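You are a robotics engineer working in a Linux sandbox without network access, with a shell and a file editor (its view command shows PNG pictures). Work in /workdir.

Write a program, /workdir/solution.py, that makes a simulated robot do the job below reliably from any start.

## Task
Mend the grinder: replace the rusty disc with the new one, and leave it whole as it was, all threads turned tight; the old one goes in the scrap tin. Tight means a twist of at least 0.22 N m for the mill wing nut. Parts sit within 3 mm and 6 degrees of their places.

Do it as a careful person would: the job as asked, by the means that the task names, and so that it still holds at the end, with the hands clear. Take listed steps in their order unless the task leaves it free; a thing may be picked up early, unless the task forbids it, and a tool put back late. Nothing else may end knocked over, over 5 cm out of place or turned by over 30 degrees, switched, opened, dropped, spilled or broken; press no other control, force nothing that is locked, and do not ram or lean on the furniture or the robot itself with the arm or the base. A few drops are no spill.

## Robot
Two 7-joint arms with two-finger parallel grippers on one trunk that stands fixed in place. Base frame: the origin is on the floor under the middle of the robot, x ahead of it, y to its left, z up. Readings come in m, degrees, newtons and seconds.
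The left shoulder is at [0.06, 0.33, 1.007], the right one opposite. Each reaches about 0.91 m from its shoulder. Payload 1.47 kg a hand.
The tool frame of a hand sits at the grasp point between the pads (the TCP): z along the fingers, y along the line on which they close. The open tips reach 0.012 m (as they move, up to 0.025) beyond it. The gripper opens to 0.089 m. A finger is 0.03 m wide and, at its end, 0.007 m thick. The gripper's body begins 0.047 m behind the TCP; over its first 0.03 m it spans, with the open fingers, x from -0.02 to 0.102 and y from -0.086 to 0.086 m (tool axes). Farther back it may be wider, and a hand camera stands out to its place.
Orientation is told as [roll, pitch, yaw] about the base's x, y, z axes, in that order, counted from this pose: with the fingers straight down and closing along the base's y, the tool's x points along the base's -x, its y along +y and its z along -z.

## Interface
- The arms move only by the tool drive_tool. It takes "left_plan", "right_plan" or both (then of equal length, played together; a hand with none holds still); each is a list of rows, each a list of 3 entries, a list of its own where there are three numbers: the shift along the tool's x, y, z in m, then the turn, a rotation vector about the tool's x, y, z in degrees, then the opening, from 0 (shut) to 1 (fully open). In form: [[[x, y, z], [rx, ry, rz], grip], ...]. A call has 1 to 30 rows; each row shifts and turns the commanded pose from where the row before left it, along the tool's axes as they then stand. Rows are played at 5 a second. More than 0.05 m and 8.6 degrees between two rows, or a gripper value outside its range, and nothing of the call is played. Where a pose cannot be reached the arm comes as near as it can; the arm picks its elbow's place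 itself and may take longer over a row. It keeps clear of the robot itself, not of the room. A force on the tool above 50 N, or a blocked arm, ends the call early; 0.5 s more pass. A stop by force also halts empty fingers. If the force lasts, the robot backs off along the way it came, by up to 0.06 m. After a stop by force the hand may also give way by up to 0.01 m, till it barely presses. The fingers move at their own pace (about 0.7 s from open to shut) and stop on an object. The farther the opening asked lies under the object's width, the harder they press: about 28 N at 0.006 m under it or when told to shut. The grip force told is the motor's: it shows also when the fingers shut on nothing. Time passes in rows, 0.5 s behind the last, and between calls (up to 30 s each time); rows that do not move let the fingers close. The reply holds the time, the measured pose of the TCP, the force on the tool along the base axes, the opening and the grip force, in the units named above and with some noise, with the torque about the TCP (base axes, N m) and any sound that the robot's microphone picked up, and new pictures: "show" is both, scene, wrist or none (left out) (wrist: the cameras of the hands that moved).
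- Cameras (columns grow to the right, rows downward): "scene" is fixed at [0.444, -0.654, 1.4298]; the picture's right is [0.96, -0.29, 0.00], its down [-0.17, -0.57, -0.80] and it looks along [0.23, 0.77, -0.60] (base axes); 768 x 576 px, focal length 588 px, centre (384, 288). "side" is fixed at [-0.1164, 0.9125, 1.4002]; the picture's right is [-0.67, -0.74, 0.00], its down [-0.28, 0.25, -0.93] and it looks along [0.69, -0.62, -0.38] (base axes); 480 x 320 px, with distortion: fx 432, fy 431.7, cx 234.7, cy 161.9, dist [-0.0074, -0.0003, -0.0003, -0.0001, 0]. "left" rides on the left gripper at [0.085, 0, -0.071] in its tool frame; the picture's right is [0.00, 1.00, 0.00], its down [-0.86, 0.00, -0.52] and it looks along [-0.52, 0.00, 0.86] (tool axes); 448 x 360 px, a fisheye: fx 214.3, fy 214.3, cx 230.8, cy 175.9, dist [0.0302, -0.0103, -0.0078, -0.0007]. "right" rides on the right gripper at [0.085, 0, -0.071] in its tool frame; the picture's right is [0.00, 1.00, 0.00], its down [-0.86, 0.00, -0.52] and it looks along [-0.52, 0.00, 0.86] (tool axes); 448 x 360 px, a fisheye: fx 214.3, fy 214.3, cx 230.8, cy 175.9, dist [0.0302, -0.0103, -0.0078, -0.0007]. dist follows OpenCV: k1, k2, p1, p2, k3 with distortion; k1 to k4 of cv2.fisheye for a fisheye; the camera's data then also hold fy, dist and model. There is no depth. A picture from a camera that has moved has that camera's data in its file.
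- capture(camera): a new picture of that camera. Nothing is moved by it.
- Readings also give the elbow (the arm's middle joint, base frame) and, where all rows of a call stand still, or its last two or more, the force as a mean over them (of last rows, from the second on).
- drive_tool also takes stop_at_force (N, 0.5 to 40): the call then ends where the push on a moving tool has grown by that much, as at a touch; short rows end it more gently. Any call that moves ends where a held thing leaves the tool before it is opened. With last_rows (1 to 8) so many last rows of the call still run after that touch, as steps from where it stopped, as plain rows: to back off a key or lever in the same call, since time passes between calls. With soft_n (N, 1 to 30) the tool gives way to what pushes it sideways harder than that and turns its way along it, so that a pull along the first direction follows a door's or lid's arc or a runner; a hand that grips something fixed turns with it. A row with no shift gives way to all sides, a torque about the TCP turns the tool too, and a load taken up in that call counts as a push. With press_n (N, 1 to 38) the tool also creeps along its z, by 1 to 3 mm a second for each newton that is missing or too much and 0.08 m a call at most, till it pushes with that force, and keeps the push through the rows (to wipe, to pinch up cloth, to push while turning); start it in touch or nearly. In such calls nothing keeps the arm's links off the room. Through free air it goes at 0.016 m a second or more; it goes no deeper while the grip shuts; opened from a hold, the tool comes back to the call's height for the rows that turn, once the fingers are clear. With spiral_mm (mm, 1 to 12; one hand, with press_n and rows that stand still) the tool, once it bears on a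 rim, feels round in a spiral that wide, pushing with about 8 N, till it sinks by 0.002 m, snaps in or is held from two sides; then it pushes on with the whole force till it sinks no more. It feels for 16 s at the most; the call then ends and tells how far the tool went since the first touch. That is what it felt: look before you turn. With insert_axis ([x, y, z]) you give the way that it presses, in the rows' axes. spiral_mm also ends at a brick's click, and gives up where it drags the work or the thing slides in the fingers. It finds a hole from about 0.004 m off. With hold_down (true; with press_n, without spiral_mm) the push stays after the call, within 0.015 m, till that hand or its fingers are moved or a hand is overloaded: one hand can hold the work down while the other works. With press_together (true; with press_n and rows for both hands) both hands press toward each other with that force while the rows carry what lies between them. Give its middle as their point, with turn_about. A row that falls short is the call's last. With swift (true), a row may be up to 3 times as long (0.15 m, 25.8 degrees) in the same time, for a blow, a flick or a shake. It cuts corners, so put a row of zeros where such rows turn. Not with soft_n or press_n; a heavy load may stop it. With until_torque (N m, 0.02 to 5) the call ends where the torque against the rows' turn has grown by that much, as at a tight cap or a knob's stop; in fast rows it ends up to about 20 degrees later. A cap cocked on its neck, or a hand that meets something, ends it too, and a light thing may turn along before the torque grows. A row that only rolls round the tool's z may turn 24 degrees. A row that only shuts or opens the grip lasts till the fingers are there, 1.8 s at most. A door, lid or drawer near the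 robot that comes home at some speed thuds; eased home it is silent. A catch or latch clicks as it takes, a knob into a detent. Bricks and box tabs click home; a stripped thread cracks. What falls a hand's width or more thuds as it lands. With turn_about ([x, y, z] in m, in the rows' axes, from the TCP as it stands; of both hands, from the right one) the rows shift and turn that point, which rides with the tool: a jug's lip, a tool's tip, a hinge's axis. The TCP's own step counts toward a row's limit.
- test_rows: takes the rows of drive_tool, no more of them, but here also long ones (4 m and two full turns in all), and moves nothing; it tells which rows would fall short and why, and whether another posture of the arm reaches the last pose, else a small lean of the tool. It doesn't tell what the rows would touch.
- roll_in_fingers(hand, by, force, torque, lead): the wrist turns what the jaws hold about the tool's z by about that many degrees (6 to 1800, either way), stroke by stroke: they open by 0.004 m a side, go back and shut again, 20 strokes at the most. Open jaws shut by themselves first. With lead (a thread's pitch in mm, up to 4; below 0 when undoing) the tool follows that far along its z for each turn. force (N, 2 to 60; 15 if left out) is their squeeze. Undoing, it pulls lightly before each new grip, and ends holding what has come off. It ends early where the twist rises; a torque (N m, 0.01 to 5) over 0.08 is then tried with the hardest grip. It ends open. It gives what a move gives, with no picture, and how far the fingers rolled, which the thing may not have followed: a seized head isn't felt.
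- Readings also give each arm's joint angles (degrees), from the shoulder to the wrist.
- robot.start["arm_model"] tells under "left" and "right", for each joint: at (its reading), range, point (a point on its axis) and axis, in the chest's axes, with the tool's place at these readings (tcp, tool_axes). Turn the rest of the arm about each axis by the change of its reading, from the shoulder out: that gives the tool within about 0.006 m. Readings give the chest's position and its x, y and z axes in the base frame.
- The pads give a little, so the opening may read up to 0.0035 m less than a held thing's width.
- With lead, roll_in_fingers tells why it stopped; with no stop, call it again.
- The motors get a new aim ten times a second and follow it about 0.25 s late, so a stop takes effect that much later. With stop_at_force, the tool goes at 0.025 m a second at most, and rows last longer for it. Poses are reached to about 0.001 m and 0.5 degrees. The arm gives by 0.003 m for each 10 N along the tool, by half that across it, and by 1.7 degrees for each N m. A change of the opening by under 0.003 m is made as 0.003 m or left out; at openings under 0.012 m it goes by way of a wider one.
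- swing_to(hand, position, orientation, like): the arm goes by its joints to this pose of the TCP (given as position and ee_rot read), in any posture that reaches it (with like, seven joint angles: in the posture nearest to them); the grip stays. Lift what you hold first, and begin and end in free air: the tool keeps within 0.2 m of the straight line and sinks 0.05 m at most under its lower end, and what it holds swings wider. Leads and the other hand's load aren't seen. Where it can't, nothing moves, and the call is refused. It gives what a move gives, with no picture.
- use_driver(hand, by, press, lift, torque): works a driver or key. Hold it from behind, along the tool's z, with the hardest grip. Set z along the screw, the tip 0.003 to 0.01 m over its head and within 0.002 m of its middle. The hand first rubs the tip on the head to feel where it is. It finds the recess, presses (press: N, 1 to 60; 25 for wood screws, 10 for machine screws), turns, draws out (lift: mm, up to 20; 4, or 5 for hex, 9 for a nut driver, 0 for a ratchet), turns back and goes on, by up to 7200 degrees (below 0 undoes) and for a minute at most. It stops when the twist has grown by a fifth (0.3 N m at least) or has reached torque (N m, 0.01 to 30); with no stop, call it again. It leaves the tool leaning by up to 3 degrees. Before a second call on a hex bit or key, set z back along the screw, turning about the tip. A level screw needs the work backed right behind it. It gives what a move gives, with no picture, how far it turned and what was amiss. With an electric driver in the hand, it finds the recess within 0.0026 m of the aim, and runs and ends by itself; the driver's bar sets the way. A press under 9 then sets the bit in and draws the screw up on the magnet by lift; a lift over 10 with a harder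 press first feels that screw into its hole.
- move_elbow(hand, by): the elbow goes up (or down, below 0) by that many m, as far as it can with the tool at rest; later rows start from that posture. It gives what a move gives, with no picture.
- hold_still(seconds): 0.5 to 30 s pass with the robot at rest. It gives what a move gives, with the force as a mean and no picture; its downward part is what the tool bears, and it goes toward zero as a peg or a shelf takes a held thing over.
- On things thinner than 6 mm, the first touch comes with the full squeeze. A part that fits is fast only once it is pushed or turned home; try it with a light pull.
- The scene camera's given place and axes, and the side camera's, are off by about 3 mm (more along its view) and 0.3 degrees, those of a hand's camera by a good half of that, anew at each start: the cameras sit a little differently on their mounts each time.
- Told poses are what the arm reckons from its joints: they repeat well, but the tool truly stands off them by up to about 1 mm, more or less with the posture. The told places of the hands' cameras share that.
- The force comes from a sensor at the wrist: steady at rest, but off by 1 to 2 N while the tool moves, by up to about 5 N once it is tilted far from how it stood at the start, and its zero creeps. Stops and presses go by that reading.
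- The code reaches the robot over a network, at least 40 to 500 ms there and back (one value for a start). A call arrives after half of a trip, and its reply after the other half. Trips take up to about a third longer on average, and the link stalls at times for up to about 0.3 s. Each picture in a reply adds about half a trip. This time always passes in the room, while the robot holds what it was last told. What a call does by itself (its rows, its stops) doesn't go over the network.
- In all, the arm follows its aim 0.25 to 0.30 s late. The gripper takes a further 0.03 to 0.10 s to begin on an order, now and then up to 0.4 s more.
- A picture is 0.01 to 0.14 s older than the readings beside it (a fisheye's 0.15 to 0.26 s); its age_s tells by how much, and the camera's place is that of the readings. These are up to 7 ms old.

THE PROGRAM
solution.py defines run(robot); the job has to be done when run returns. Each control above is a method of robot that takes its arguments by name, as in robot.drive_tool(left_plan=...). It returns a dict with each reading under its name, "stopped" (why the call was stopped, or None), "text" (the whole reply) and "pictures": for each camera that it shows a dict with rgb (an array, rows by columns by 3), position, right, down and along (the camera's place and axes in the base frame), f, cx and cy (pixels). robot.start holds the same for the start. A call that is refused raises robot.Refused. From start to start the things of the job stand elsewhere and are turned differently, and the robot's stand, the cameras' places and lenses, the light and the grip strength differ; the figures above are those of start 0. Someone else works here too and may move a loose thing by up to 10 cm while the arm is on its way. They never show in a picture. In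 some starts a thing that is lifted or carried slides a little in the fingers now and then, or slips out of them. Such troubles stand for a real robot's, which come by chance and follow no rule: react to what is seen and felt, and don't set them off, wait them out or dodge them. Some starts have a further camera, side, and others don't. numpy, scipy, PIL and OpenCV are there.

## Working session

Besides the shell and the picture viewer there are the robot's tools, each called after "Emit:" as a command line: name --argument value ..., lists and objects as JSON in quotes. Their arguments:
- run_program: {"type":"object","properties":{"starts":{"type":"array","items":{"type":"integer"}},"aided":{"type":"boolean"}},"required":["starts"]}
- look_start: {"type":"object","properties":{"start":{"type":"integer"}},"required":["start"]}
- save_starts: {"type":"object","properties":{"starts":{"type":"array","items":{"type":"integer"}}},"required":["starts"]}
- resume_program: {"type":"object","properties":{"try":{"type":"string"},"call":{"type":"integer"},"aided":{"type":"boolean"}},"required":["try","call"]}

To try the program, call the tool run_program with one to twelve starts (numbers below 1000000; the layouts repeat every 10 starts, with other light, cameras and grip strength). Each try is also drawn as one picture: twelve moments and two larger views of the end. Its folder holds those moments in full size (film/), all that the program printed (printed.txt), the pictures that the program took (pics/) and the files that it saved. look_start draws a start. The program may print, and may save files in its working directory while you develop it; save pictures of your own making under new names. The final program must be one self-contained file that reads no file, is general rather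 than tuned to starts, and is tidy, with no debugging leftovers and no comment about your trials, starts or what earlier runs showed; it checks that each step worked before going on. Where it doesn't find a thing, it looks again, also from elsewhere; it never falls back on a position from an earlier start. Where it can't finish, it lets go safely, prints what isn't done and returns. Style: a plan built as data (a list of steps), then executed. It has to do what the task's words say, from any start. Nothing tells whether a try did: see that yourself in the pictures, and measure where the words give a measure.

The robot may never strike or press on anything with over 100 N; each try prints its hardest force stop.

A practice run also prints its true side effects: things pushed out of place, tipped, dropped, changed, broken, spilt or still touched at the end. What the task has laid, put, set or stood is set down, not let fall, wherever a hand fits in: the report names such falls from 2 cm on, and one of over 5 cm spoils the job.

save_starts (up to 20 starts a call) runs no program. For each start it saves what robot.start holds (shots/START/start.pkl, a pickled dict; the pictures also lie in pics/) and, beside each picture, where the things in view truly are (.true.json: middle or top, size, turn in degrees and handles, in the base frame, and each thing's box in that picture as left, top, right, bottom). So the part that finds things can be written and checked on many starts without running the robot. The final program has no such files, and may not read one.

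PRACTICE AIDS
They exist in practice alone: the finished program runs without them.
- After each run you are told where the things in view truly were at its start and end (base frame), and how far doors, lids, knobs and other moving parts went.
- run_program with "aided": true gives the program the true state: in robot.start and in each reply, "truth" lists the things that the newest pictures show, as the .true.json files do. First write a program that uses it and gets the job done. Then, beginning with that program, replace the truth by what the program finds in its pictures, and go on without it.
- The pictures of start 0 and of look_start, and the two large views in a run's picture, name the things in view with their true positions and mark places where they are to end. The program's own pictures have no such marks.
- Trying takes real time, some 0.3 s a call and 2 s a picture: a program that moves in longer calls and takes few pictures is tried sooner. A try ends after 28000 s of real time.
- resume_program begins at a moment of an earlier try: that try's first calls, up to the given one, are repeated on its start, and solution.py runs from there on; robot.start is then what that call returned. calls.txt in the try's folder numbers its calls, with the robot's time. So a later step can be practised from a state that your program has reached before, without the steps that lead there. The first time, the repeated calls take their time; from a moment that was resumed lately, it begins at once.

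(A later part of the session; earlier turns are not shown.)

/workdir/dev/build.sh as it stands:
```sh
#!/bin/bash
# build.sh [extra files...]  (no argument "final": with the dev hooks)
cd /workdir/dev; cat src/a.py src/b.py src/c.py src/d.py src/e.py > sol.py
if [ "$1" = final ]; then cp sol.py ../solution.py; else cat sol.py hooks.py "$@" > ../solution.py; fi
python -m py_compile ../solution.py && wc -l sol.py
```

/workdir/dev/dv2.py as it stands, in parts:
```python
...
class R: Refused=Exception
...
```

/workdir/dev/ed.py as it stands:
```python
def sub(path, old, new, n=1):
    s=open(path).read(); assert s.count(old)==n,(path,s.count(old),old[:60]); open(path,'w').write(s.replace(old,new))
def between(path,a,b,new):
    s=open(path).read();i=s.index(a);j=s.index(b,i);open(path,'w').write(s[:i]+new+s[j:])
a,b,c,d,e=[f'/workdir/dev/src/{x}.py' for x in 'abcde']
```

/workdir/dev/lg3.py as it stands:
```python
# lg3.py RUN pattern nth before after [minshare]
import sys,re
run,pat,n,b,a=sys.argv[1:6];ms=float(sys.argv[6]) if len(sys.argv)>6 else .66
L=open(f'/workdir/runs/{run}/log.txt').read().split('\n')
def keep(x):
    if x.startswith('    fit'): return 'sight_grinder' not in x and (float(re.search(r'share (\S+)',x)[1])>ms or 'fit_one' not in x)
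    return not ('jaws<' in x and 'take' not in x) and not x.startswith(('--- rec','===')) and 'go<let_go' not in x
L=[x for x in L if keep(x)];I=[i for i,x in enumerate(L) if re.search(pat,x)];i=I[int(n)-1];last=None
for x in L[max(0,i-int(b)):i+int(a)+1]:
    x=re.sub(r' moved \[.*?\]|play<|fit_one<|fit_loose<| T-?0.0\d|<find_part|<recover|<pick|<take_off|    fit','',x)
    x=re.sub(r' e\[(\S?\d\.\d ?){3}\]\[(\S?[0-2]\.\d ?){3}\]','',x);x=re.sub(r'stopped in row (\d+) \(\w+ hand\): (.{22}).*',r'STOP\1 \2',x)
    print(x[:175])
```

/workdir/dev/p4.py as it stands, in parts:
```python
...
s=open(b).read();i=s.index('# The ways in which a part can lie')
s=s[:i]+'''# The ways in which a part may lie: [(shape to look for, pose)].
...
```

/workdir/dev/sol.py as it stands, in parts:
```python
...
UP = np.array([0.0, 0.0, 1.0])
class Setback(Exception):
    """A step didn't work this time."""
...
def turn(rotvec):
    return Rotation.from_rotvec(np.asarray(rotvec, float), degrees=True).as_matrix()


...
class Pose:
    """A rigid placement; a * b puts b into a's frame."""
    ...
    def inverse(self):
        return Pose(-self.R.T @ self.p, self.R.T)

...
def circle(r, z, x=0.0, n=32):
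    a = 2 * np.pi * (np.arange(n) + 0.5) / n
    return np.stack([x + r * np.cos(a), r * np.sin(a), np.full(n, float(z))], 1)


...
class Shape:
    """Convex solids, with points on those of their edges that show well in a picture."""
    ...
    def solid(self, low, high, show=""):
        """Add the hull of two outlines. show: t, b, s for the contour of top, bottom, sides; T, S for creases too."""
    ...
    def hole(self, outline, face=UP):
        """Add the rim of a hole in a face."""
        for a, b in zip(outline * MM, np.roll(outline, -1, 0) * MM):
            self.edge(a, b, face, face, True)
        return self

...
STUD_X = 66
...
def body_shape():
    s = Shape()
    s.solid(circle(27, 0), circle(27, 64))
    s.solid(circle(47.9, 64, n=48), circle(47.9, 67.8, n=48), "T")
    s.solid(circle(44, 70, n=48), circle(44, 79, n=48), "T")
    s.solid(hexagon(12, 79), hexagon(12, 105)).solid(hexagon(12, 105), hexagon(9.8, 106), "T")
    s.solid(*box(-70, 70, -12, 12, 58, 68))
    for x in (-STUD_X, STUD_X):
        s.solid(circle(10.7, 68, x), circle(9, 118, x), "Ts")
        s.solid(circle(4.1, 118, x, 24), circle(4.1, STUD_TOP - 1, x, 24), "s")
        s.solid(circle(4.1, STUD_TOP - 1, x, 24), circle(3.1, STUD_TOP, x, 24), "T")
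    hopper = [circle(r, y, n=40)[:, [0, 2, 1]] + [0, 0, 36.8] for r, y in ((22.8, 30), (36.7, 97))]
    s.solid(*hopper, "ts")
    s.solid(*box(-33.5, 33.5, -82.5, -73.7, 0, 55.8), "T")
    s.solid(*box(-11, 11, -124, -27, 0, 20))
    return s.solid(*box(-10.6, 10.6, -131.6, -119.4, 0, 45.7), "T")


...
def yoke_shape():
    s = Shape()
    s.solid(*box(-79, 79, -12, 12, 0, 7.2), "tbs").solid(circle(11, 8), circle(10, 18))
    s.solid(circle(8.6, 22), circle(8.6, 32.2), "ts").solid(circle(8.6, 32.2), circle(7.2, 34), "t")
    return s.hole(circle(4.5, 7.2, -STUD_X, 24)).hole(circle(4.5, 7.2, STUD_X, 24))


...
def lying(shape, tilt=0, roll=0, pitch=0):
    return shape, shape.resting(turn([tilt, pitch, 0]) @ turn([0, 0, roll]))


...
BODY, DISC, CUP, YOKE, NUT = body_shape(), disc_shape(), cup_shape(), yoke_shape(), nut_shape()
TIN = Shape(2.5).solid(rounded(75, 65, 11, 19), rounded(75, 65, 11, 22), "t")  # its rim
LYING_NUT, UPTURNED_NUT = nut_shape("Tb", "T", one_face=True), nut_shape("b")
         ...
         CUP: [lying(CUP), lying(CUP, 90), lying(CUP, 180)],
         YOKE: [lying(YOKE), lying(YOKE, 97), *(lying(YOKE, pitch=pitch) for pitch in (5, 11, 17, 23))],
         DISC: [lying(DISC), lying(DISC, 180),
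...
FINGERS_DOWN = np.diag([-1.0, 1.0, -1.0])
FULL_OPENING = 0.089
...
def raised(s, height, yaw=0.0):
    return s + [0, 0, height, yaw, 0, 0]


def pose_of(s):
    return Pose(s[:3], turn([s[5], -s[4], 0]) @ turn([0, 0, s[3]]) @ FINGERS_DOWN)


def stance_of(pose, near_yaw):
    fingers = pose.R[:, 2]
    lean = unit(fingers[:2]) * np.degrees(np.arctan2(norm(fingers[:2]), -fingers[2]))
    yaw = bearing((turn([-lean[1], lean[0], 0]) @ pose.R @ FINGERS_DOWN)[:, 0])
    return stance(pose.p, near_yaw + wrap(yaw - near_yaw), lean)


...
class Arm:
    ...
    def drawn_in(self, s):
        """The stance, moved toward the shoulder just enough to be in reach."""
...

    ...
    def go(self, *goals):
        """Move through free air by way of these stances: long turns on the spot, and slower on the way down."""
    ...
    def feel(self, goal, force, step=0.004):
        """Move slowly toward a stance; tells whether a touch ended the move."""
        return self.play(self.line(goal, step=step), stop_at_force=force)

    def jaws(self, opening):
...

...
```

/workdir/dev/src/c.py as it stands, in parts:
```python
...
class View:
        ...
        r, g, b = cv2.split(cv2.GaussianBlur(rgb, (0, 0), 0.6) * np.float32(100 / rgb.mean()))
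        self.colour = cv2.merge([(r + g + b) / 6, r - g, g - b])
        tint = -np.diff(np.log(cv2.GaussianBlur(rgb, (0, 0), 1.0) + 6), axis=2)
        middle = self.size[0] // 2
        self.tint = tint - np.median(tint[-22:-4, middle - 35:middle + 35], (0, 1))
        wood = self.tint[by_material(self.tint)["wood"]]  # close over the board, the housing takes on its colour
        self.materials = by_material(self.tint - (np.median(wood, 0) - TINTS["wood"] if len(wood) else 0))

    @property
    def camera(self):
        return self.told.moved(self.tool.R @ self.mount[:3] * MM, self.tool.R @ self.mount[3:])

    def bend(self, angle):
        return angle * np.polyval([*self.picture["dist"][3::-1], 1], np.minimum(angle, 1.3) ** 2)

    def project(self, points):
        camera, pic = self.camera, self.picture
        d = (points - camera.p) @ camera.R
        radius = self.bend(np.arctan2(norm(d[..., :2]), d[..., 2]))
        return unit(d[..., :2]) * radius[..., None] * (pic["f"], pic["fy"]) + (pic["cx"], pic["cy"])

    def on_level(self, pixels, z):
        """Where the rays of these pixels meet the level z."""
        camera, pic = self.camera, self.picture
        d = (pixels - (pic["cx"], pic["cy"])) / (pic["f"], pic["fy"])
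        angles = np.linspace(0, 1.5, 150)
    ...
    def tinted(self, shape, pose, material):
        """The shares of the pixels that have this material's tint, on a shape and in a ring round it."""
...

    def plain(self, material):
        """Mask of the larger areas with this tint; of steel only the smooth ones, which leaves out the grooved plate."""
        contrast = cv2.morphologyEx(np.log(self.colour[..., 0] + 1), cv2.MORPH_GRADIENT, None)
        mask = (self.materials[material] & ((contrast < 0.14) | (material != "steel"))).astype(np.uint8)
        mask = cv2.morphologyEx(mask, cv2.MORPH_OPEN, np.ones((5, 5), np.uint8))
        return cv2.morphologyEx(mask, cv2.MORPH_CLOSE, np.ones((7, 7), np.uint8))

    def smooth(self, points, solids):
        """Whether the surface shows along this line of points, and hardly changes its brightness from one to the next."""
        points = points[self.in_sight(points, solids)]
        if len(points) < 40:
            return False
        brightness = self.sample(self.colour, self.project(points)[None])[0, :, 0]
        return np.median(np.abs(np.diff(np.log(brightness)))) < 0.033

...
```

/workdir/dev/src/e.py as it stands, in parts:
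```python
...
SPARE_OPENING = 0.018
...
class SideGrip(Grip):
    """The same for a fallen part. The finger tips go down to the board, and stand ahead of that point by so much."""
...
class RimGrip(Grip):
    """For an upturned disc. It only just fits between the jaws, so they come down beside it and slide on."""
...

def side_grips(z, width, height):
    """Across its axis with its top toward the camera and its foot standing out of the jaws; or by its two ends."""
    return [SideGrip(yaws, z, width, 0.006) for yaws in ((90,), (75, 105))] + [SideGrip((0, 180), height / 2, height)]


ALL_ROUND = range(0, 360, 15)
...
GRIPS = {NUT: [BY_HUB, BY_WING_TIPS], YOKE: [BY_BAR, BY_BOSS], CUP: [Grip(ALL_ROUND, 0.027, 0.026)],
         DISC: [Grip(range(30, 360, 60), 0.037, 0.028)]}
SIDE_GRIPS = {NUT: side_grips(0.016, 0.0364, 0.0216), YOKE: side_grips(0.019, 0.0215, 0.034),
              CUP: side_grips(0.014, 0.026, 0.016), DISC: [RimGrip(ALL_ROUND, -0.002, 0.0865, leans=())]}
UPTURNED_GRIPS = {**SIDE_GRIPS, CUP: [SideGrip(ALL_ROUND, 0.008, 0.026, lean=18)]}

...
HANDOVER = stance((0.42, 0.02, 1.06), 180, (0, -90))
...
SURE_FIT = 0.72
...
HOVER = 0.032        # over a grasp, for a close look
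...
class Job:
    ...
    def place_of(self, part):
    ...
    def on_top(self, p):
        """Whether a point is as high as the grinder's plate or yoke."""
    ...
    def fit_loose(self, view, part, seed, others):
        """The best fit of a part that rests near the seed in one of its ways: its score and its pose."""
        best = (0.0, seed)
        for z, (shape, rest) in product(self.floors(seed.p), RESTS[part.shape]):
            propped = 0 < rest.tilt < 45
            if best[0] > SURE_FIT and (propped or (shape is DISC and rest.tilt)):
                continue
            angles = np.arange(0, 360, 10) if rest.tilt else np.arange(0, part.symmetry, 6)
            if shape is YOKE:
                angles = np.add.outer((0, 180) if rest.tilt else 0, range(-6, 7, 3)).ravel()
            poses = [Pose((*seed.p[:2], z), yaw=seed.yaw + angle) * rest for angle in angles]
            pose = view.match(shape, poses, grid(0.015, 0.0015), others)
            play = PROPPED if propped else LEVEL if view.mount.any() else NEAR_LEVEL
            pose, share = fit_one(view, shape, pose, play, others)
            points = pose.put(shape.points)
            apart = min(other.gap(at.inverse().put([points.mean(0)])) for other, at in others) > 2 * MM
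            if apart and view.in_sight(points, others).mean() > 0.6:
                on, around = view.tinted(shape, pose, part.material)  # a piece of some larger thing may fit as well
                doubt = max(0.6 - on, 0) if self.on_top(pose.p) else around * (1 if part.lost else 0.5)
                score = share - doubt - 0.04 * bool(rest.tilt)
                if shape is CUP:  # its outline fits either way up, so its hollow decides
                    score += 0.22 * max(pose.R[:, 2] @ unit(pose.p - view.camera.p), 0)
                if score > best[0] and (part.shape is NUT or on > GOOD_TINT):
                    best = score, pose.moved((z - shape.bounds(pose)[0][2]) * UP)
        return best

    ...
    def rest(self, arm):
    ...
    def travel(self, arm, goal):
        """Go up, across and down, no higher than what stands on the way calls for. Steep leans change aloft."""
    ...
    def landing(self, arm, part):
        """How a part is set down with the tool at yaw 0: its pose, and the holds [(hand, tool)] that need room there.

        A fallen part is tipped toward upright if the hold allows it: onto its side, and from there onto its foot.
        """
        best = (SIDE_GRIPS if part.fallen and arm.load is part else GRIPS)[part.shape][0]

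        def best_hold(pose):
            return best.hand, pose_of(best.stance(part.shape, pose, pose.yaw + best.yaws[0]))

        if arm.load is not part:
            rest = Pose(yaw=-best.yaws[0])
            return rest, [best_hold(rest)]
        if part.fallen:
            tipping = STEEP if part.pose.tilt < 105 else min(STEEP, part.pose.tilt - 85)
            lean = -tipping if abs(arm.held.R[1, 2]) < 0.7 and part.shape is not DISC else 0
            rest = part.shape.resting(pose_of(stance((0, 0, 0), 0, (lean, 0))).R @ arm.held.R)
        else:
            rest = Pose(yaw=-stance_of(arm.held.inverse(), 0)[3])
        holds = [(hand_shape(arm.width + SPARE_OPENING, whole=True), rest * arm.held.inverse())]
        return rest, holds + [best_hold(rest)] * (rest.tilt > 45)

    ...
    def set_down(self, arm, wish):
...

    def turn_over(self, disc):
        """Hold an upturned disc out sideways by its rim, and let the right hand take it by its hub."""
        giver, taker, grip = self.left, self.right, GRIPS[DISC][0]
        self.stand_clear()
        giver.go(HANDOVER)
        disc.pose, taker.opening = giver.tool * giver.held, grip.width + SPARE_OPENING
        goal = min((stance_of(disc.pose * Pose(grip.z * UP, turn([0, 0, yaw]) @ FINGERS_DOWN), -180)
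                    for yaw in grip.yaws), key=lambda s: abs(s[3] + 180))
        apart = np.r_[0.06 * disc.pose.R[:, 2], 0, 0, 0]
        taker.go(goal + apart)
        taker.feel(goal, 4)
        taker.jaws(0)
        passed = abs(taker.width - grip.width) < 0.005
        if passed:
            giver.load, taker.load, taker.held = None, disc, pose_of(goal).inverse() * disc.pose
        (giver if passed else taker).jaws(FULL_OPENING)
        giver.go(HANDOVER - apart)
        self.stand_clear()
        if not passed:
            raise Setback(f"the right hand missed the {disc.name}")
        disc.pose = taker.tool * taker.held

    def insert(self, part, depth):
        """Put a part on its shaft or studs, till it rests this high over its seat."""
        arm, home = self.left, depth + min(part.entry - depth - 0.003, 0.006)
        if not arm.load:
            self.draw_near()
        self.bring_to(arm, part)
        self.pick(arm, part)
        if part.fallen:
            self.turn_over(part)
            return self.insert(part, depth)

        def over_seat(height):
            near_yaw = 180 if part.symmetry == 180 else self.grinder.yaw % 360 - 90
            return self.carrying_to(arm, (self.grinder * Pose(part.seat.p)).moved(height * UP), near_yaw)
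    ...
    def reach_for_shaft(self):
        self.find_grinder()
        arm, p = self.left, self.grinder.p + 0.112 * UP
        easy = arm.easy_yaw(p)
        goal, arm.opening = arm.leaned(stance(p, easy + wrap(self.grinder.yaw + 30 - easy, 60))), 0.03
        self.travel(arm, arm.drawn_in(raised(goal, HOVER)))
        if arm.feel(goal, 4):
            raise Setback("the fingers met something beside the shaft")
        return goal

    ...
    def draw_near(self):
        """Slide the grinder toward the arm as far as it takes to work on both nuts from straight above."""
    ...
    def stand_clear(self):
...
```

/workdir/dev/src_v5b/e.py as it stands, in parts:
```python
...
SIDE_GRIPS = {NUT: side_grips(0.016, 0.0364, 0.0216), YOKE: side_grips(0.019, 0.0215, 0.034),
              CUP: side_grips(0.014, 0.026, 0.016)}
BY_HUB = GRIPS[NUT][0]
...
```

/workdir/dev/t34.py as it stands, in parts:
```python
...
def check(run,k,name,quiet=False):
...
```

```bash
cd /workdir/dev; python lg3.py 040_start130 'DROP' 2 0 22 .6 | cut -c1-150; echo; python lg3.py 041_start133 'DROP' 7 -60 140 .99 | grep -v caught | tail -32 | cut -c1-150; cat t34.py
```

```text
DROP yoke r 20 [('[76 -54 17]', 130.0, 160)]
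!!! Setback the yoke slipped out of the fingers
27 336s l go<travel n6 [688.5 247.2 925.9] y173 F[-0.3 0.1 0.3] w18.0 j22 
28 LOOK 3 search
 sight_loose Y [665.5 259.9 743.7] y65.1 t97.0 share 0.68 ERR [-23.2 78.8 -6.4] y-64.9 t160
 sight_loose Y [695.5 162.4 730.9] y138.5 t0.0 share 0.70 ERR [-8.5 -11.6 -0.1] y8.5 t160
 sight_loose Y [696.0 165.9 737.5] y140.1 t3.5 share 0.61 ERR [-8.9 -7.5 6.4] y10.1 t160
29 343s l go<travel n16 [694.9 162.6 797.7] y108 F[-0.3 0.1 0.5] w40.0 j20 
30 LOOK 4 reach_for
 sight_loose Y [706.6 172.4 751.3] y-50.9 t18.0 share 0.78 ERR [5.8 -5.7 19.5] y-0.9 t160
31 348s l go<travel n18 [712.3 164.2 823.3] y39 F[0.0 -0.7 0.2] w40.0 j21 
32 LOOK 5 reach_for
 sight_loose Y [716.3 175.5 744.2] y-51.8 t18.8 share 0.70 ERR [17.0 -1.3 12.3] y-1.8 t160
 sight_loose Y [705.2 170.4 757.5] y-50.3 t19.4 share 0.87 ERR [4.2 -8.4 25.5] y-0.3 t160
33 350s l go<reach_for n2 [712.0 160.7 818.5] y39 F[-0.2 -1.0 0.1] w40.0 j23 
34 352s l feel<reach_for n7 [711.5 160.8 793.0] y39 F[-0.4 -1.3 0.3] w40.0 j23 
35 353s l jaws<take n1 [711.4 160.9 792.8] y39 F[-0.3 -1.0 0.3] w0.0 j23 
!!! Setback the fingers missed the yoke
38 360s l go<travel n19 [710.1 160.8 823.8] y204 F[-0.3 -0.7 0.3] w40.0 j30 
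39 LOOK 6 reach_for
 sight_loose Y [696.2 164.6 737.8] y-43.9 t7.3 share 0.65 ERR [-6.4 -11.0 6.7] y6.1 t160
 sight_loose Y [701.2 168.5 748.4] y-48.5 t14.6 share 0.72 ERR [0.0 -8.8 16.9] y1.5 t160
 sight_loose Y [704.7 170.1 756.8] y-50.6 t20.1 share 0.84 ERR [3.4 -9.1 24.7] y-0.6 t160

245 1330s l go<travel n9 [681.4 64.1 925.5] y157 F[0.3 -1.0 -0.3] w18.0 j34 
246 LOOK 75 search<find_grinder<reach_for_shaft
247 1336s l go<travel n7 [682.5 64.9 880.3] y146 F[-1.1 2.0 6.6] w30.4 j34 
248 1337s l feel<reach_for_shaft n10 [681.9 64.1 880.8] y146 F[0.4 -0.5 2.4] w29.9 j34 STOP3 the force on the tool 
!!! Setback the fingers met something beside the shaft
250 1340s l go<travel n5 [680.2 63.1 925.0] y157 F[0.4 -0.9 -0.6] w29.9 j34 
251 LOOK 76 search<find_grinder<reach_for_shaft
252 1346s l go<travel n7 [682.1 64.2 880.8] y146 F[-1.0 1.6 8.2] w30.4 j33 
253 1347s l feel<reach_for_shaft n10 [681.9 63.8 880.9] y146 F[0.3 -0.7 2.0] w29.9 j33 STOP3 the force on the tool 
!!! Setback the fingers met something beside the shaft
255 1350s l go<travel n5 [680.7 62.7 925.2] y157 F[0.5 -1.0 -0.2] w29.9 j33 
256 LOOK 77 search<find_grinder<reach_for_shaft
257 1356s l go<travel n7 [681.2 63.5 880.3] y146 F[-0.7 1.0 8.0] w30.4 j33 
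258 1357s l feel<reach_for_shaft n10 [681.2 62.9 880.0] y146 F[0.8 -1.0 0.7] w29.9 j33 STOP3 the force on the tool 
!!! Setback the fingers met something beside the shaft
260 1363s l go<travel n17 [379.2 381.1 1059.2] y146 F[0.4 -1.2 -0.4] w29.9 j25 
mount [-0.43 -0.09 -0.58 -0.13 -0.22  0.  ] real 1566 sim 1362.6

from dv2 import *
import dv2,os,sys,time
H={DISC:.0105,CUP:.008,YOKE:.017}
def check(run,k,name,quiet=False):
    d,v,j=scene(run,k);part=j.parts[name];t0=time.time()
    T=[t for t in d['truth'] if name.split()[-1] in t['name'] and (part.shape is not DISC or name.split()[0] in t['name'])]
    if not T: return
    t=T[0];ok=j.sight_loose(v,part)
    e=(part.pose.put([0,0,H[part.shape]])-t['centre'])*1e3;on=v.tinted(part.shape,part.pose,part.material)[0]
    bad=not ok or norm(e)>4 or abs(part.pose.tilt-t['tilt'])>3
    if bad or not quiet: print(run[1:3]+'_'+run[9:],k,d['who'][:6],name,ok,e.round(1),'tilt',round(part.pose.tilt),t['tilt'],'on',round(on,2),f'{time.time()-t0:.0f}s',flush=True)
    return name,ok,on,bad
if __name__=='__main__':
    R=[]
    for run in sorted(os.listdir('../runs'))[int(sys.argv[1])::2]:
        if run[:3] not in ('020','022'): continue
        n={}
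        for k,d in enumerate(recs(run)):
            if not d['truth'] or d['who'][:5] not in ('reach','set_d','scrap'): continue
            for name,p in d['state']['parts'].items():
                if 'nut' in name or p['mounted'] or p['lost'] or not p['pose'] or ('Part',name) in [a['load'] for a in d['state']['arms'].values()]: continue
                if norm(p['pose'][1][:2]-d['tool'][0][:2])<.04 and n.get(name,0)<4:
                    n[name]=n.get(name,0)+1;R.append(check(run,k,name,True))
        dv2._c.pop(run)
    for name in {r[0] for r in R if r}:
        L=[r for r in R if r and r[0]==name];print(name,len(L),'bad',sum(r[3] for r in L),'on',np.percentile([r[2] for r in L if not r[3]],[0,10,50]))
```

```bash
cd /workdir/dev; cp -r src src_v7; cat > p14.py <<'E'
from ed import *
sub(b,'''    return s.hole(circle(4.5, 7.2, -STUD_X, 24)).hole(circle(4.5, 7.2, STUD_X, 24))
''','''    for x in (-STUD_X, STUD_X):
        s.hole(circle(4.5, 7.2, x, 24)).hole(circle(4.5, 0, x, 24), -UP)
    return s
''')
sub(b,'''*(lying(YOKE, pitch=pitch) for pitch in (5, 11, 17, 23))]''','''*(lying(YOKE, pitch=pitch) for pitch in (160, 5, 11, 17, 23))]''')
sub(e,'''            if best[0] > SURE_FIT and (propped or (shape is DISC and rest.tilt)):''','''            if best[0] > SURE_FIT and (propped or (shape in (DISC, YOKE) and rest.tilt > 150)):''')
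sub(e,'''def side_grips(''','''class UnderGrip(Grip):
    """For an upturned yoke: by its bar, from underneath."""

    def stance(self, shape, pose, yaw):
        return stance_of(pose * Pose(self.z * UP, yaw=pose.yaw - yaw + 180), yaw)


def side_grips(''')
sub(e,'''UPTURNED_GRIPS = {**SIDE_GRIPS, CUP: [SideGrip(ALL_ROUND, 0.008, 0.026, lean=18)]}''',
'''UPTURNED_GRIPS = {NUT: SIDE_GRIPS[NUT], CUP: [SideGrip(ALL_ROUND, 0.008, 0.026, lean=18)],
                  DISC: [RimGrip(ALL_ROUND, -0.002, 0.0865, leans=())], YOKE: [UnderGrip((0, 180), -0.018, 0.024)]}''')
sub(e,'''              CUP: side_grips(0.014, 0.026, 0.016), DISC: [RimGrip(ALL_ROUND, -0.002, 0.0865, leans=())]}''','''              CUP: side_grips(0.014, 0.026, 0.016)}''')
E
python p14.py; ./build.sh; cat > t44.py <<'E'
from t34 import *
for k in range(3,16): check('040_start130',k,'yoke')
E
python t44.py; grep -n "SIDE_GRIPS\|fallen" src/e.py
```

```text
1712 sol.py
40_130 3 search yoke True [ -8.6 -11.5  -0.1] tilt 0 160 on 0.85 1s
40_130 4 reach_ yoke True [ 5.8 -5.7 23.5] tilt 18 160 on 0.89 1s
40_130 5 reach_ yoke True [-1.4 -2.2  1.3] tilt 160 160 on 0.88 0s
40_130 6 reach_ yoke True [ 3.4 -9.1 26.3] tilt 20 160 on 0.79 1s
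40_130 7 reach_ yoke True [ 5.4 -4.6 22.6] tilt 17 160 on 0.86 1s
40_130 8 reach_ yoke True [-1.9 -1.6  1.3] tilt 160 160 on 0.77 0s
40_130 9 reach_ yoke True [ 0.7 -6.6 21. ] tilt 16 160 on 0.67 1s
40_130 10 reach_ yoke True [-1.4 -1.3  1.3] tilt 160 160 on 0.71 0s
40_130 11 reach_ yoke True [-0.2 -0.9  1.3] tilt 160 160 on 0.76 0s
40_130 12 reach_ yoke True [-1.  -1.   1.3] tilt 160 160 on 0.85 0s
40_130 13 reach_ yoke True [-0.6 -1.   1.3] tilt 160 160 on 0.86 0s
40_130 14 reach_ yoke True [ -0.2 -11.8  22.5] tilt 17 160 on 0.63 0s
40_130 15 reach_ yoke True [ 8.2 -3.4 26.2] tilt 20 160 on 0.76 1s
26:    """The same for a fallen part. The finger tips go down to the board, and stand ahead of that point by so much."""
65:SIDE_GRIPS = {NUT: side_grips(0.016, 0.0364, 0.0216), YOKE: side_grips(0.019, 0.0215, 0.034),
67:UPTURNED_GRIPS = {NUT: SIDE_GRIPS[NUT], CUP: [SideGrip(ALL_ROUND, 0.008, 0.026, lean=18)],
86:    def fallen(self):
91:        if self.fallen:
92:            return (UPTURNED_GRIPS if self.pose.tilt > 150 else SIDE_GRIPS)[self.shape]
329:        """Look for a part where it is thought to be; a lost one may have fallen onto its seat, if that is open."""
496:        A fallen part is tipped toward upright if the hold allows it: onto its side, and from there onto its foot.
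498:        best = (SIDE_GRIPS if part.fallen and arm.load is part else GRIPS)[part.shape][0]
506:        if part.fallen:
591:        """Get a part into the jaws, upright: a nut is run off its stud, and what has fallen over is stood up first."""
598:            if part.pose.tilt < 5 or (part.shape is DISC and part.fallen):
616:        if not part.fallen:
620:        if not arm.feel(raised(goal, -0.008), 2.5) or arm.now[2] > goal[2] + (0.018 if part.fallen else 0.007):
665:        if part.fallen:
```

```bash
cd /workdir/dev; cat > p15.py <<'E'
from ed import *
sub(b,'''TIN = Shape(2.5)''','''KNOB = Shape().solid(circle(8, 23), circle(8, 32))
TIN = Shape(2.5)''')
sub(e,'''                if score > best[0] and (part.shape''','''                if shape is YOKE and rest.tilt < 150:  # the same, and its steel knob decides
                    score -= max(0.3 - 0.6 * view.tinted(KNOB, pose, "steel")[0], 0)
                if score > best[0] and (part.shape''')
# inverted parts are handed over
sub(e,'''    @property
    def grips(self):
        if self.fallen:
            return (UPTURNED_GRIPS if self.pose.tilt > 150 else SIDE_GRIPS)[self.shape]
''','''    @property
    def upside_down(self):
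        """Whether it lies so, and is too large to be tipped over by one hand."""
        return self.fallen and (self.shape is DISC or (self.shape is YOKE and self.pose.tilt > 150))

    @property
    def grips(self):
        if self.fallen:
            return (UPTURNED_GRIPS if self.upside_down or self.pose.tilt > 150 else SIDE_GRIPS)[self.shape]
''')
sub(e,'''        best = (SIDE_GRIPS if part.fallen and arm.load is part else GRIPS)[part.shape][0]
''','''        grips = GRIPS if arm.load is not part or not part.fallen else UPTURNED_GRIPS if part.upside_down else SIDE_GRIPS
        best = grips[part.shape][0]
''')
sub(e,'''< 0.7 and part.shape is not DISC else 0''','''< 0.7 and not part.upside_down else 0''')
sub(e,'''            if part.pose.tilt < 5 or (part.shape is DISC and part.fallen):
                return
            self.set_down(arm, self.parking)
''','''            if part.pose.tilt < 5 or (part.upside_down and (arm is self.right or part.material == "rust")):
                return
            if part.upside_down:
                self.turn_over(part)
            else:
                self.set_down(arm, self.parking)
''')
sub(e,'''        if part.fallen:
            self.turn_over(part)
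            return self.insert(part, depth)
''','')
sub(e,'''        if not arm.load:
            self.draw_near()
''','''        if not arm.load and not self.on_top(self.place_of(part).p):
            self.draw_near()
''')
between(e,'    def turn_over(','    def insert(','''    def turn_over(self, part):
        """Hold an upturned part out sideways, and have the right hand take it by its top and stand it on the board."""
        giver, taker, grip = self.left, self.right, GRIPS[part.shape][-1]
        self.stand_clear()
        giver.go(HANDOVER)
        part.pose, taker.opening = giver.tool * giver.held, grip.width + SPARE_OPENING
        goal = min((stance_of(part.pose * Pose(grip.z * UP, turn([0, 0, yaw]) @ FINGERS_DOWN), -180)
                    for yaw in grip.yaws), key=lambda s: abs(s[3] + 180))
        apart = np.r_[0.06 * part.pose.R[:, 2], 0, 0, 0]
        taker.go(goal + apart)
        taker.feel(goal, 4)
        taker.jaws(0)
        if abs(taker.width - grip.width) < 0.005:
            giver.load, taker.load, taker.held = None, part, pose_of(goal).inverse() * part.pose
        (giver if taker.load else taker).jaws(FULL_OPENING)
        giver.go(HANDOVER - apart)
        self.stand_clear()
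        if not taker.load:
            raise Setback(f"the right hand missed the {part.name}")
        part.pose = taker.tool * taker.held
        self.set_down(taker, giver.shoulder)

''')
sub(e,'''        self.travel(arm, arm.drawn_in(raised(goal, HOVER)))
        if arm.feel(goal, 4):''','''        self.travel(arm, arm.drawn_in(raised(goal, 2 * HOVER)))
        if arm.feel(goal, 4):''')
sub(c,'''        """Mask of the larger areas with this tint; of steel only the smooth ones, which leaves out the grooved plate."""''','''        """Mask of the larger areas with this tint; of steel only the smooth ones, without the grooved plate."""''')
sub(c,'''        """Whether the surface shows along this line of points, and hardly changes its brightness from one to the next."""''','''        """Whether a surface shows along this line of points, and is about as bright at each as at the next."""''')
E
python p15.py; ./build.sh; awk 'length>120{print FILENAME": "FNR}' src/*.py; python t44.py; sed -i "s/('020','022')/('022','033')/; s/    d,v,j=scene(run,k);part/    recs(run)[k]['state']['job'].setdefault('scrapped',False);d,v,j=scene(run,k);part/; s/if 'nut' in name or/if name!='yoke' or/" t34.py; python t34.py 0 > o0.txt & python t34.py 1 > o1.txt; wait; cat o0.txt o1.txt
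```

```text
1721 sol.py
40_130 3 search yoke False [-15.9  74.2 160.2] tilt 1 160 on 0.0 1s
40_130 4 reach_ yoke False [ -8.5 -11.6  -0.1] tilt 0 160 on 0.39 1s
40_130 5 reach_ yoke True [-1.4 -2.2  1.3] tilt 160 160 on 0.88 0s
40_130 6 reach_ yoke True [-0.7 -0.7  1.3] tilt 160 160 on 0.81 1s
40_130 7 reach_ yoke True [-1.4 -1.4  1.3] tilt 160 160 on 0.84 2s
40_130 8 reach_ yoke True [-1.9 -1.6  1.3] tilt 160 160 on 0.77 0s
40_130 9 reach_ yoke False [ 3.4 -8.  25. ] tilt 19 160 on 0.64 1s
40_130 10 reach_ yoke True [-1.4 -1.3  1.3] tilt 160 160 on 0.71 0s
40_130 11 reach_ yoke True [-0.2 -0.9  1.3] tilt 160 160 on 0.76 0s
40_130 12 reach_ yoke True [-1.  -1.   1.3] tilt 160 160 on 0.85 0s
40_130 13 reach_ yoke True [-0.6 -1.   1.3] tilt 160 160 on 0.86 0s
40_130 14 reach_ yoke False [ 6.2 -6.6 25.2] tilt 19 160 on 0.71 1s
40_130 15 reach_ yoke False [  1.8 -13.8  22.5] tilt 17 160 on 0.64 2s
yoke 13 bad 0 on [0.73 0.74 0.77]
yoke 14 bad 0 on [0.41 0.56 0.71]
```

```bash
cd /workdir/dev; ls; cat build.sh; wc -l src/*.py; ls /workdir; ls /workdir/tries 2>/dev/null | tail -20
```

```text
build.sh
cam.py
dims.json
dv.py
dv2.py
e1.py
e2.py
e3.py
e4.py
e5.py
e6.py
e7.py
e8.py
ed.py
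f.sh
f2.py
hooks.py
last.sh
lg.sh
lg2.sh
lg3.py
lib0.py
m.png
m2.png
mont.py
o0.txt
o1.txt
p1.py
p10.py
p11.py
p12.py
p13.py
p14.py
p15.py
p2.py
p3.py
p4.py
p5.py
p6.py
p7.py
p8.py
p9.py
res.py
sheet.py
sheet0.png
sheet1.png
sol.py
src
src_v1
src_v2
src_v3
src_v4
src_v5
src_v5b
src_v6
src_v6b
src_v7
t1.py
t10.py
t11.py
t12.py
t13.py
t14.py
t15.py
t16.py
t17.py
t18.py
t19.py
t2.py
t20.py
t21.py
t22.py
t23.py
t24.py
t25.py
t26.py
t27.py
t28.py
t3.py
t30.py
t31.pkl
t31.py
t32.py
t33.py
t34.py
t35.py
t36.py
t37.py
t38.py
t39.py
t4.py
t40.py
t41.py
t42.py
t43.py
t44.py
t5.py
t6.py
t7.py
t8.py
t9.py
tune.py
v1.py
v2.py
v3.py
v4.py
v5.py
v6.py
vis.py
x_drop.py
x_drop2.py
x_e1.py
x_flip.py
x_perch.py
x_res.py
x_top.py
z.png
#!/bin/bash
# build.sh [extra files...]  (no argument "final": with the dev hooks)
cd /workdir/dev; cat src/a.py src/b.py src/c.py src/d.py src/e.py > sol.py
if [ "$1" = final ]; then cp sol.py ../solution.py; else cat sol.py hooks.py "$@" > ../solution.py; fi
python -m py_compile ../solution.py && wc -l sol.py
   80 src/a.py
  184 src/b.py
  262 src/c.py
  146 src/d.py
 1049 src/e.py
 1721 total
__pycache__
dev
pics
runs
shots
solution.py
start0
```

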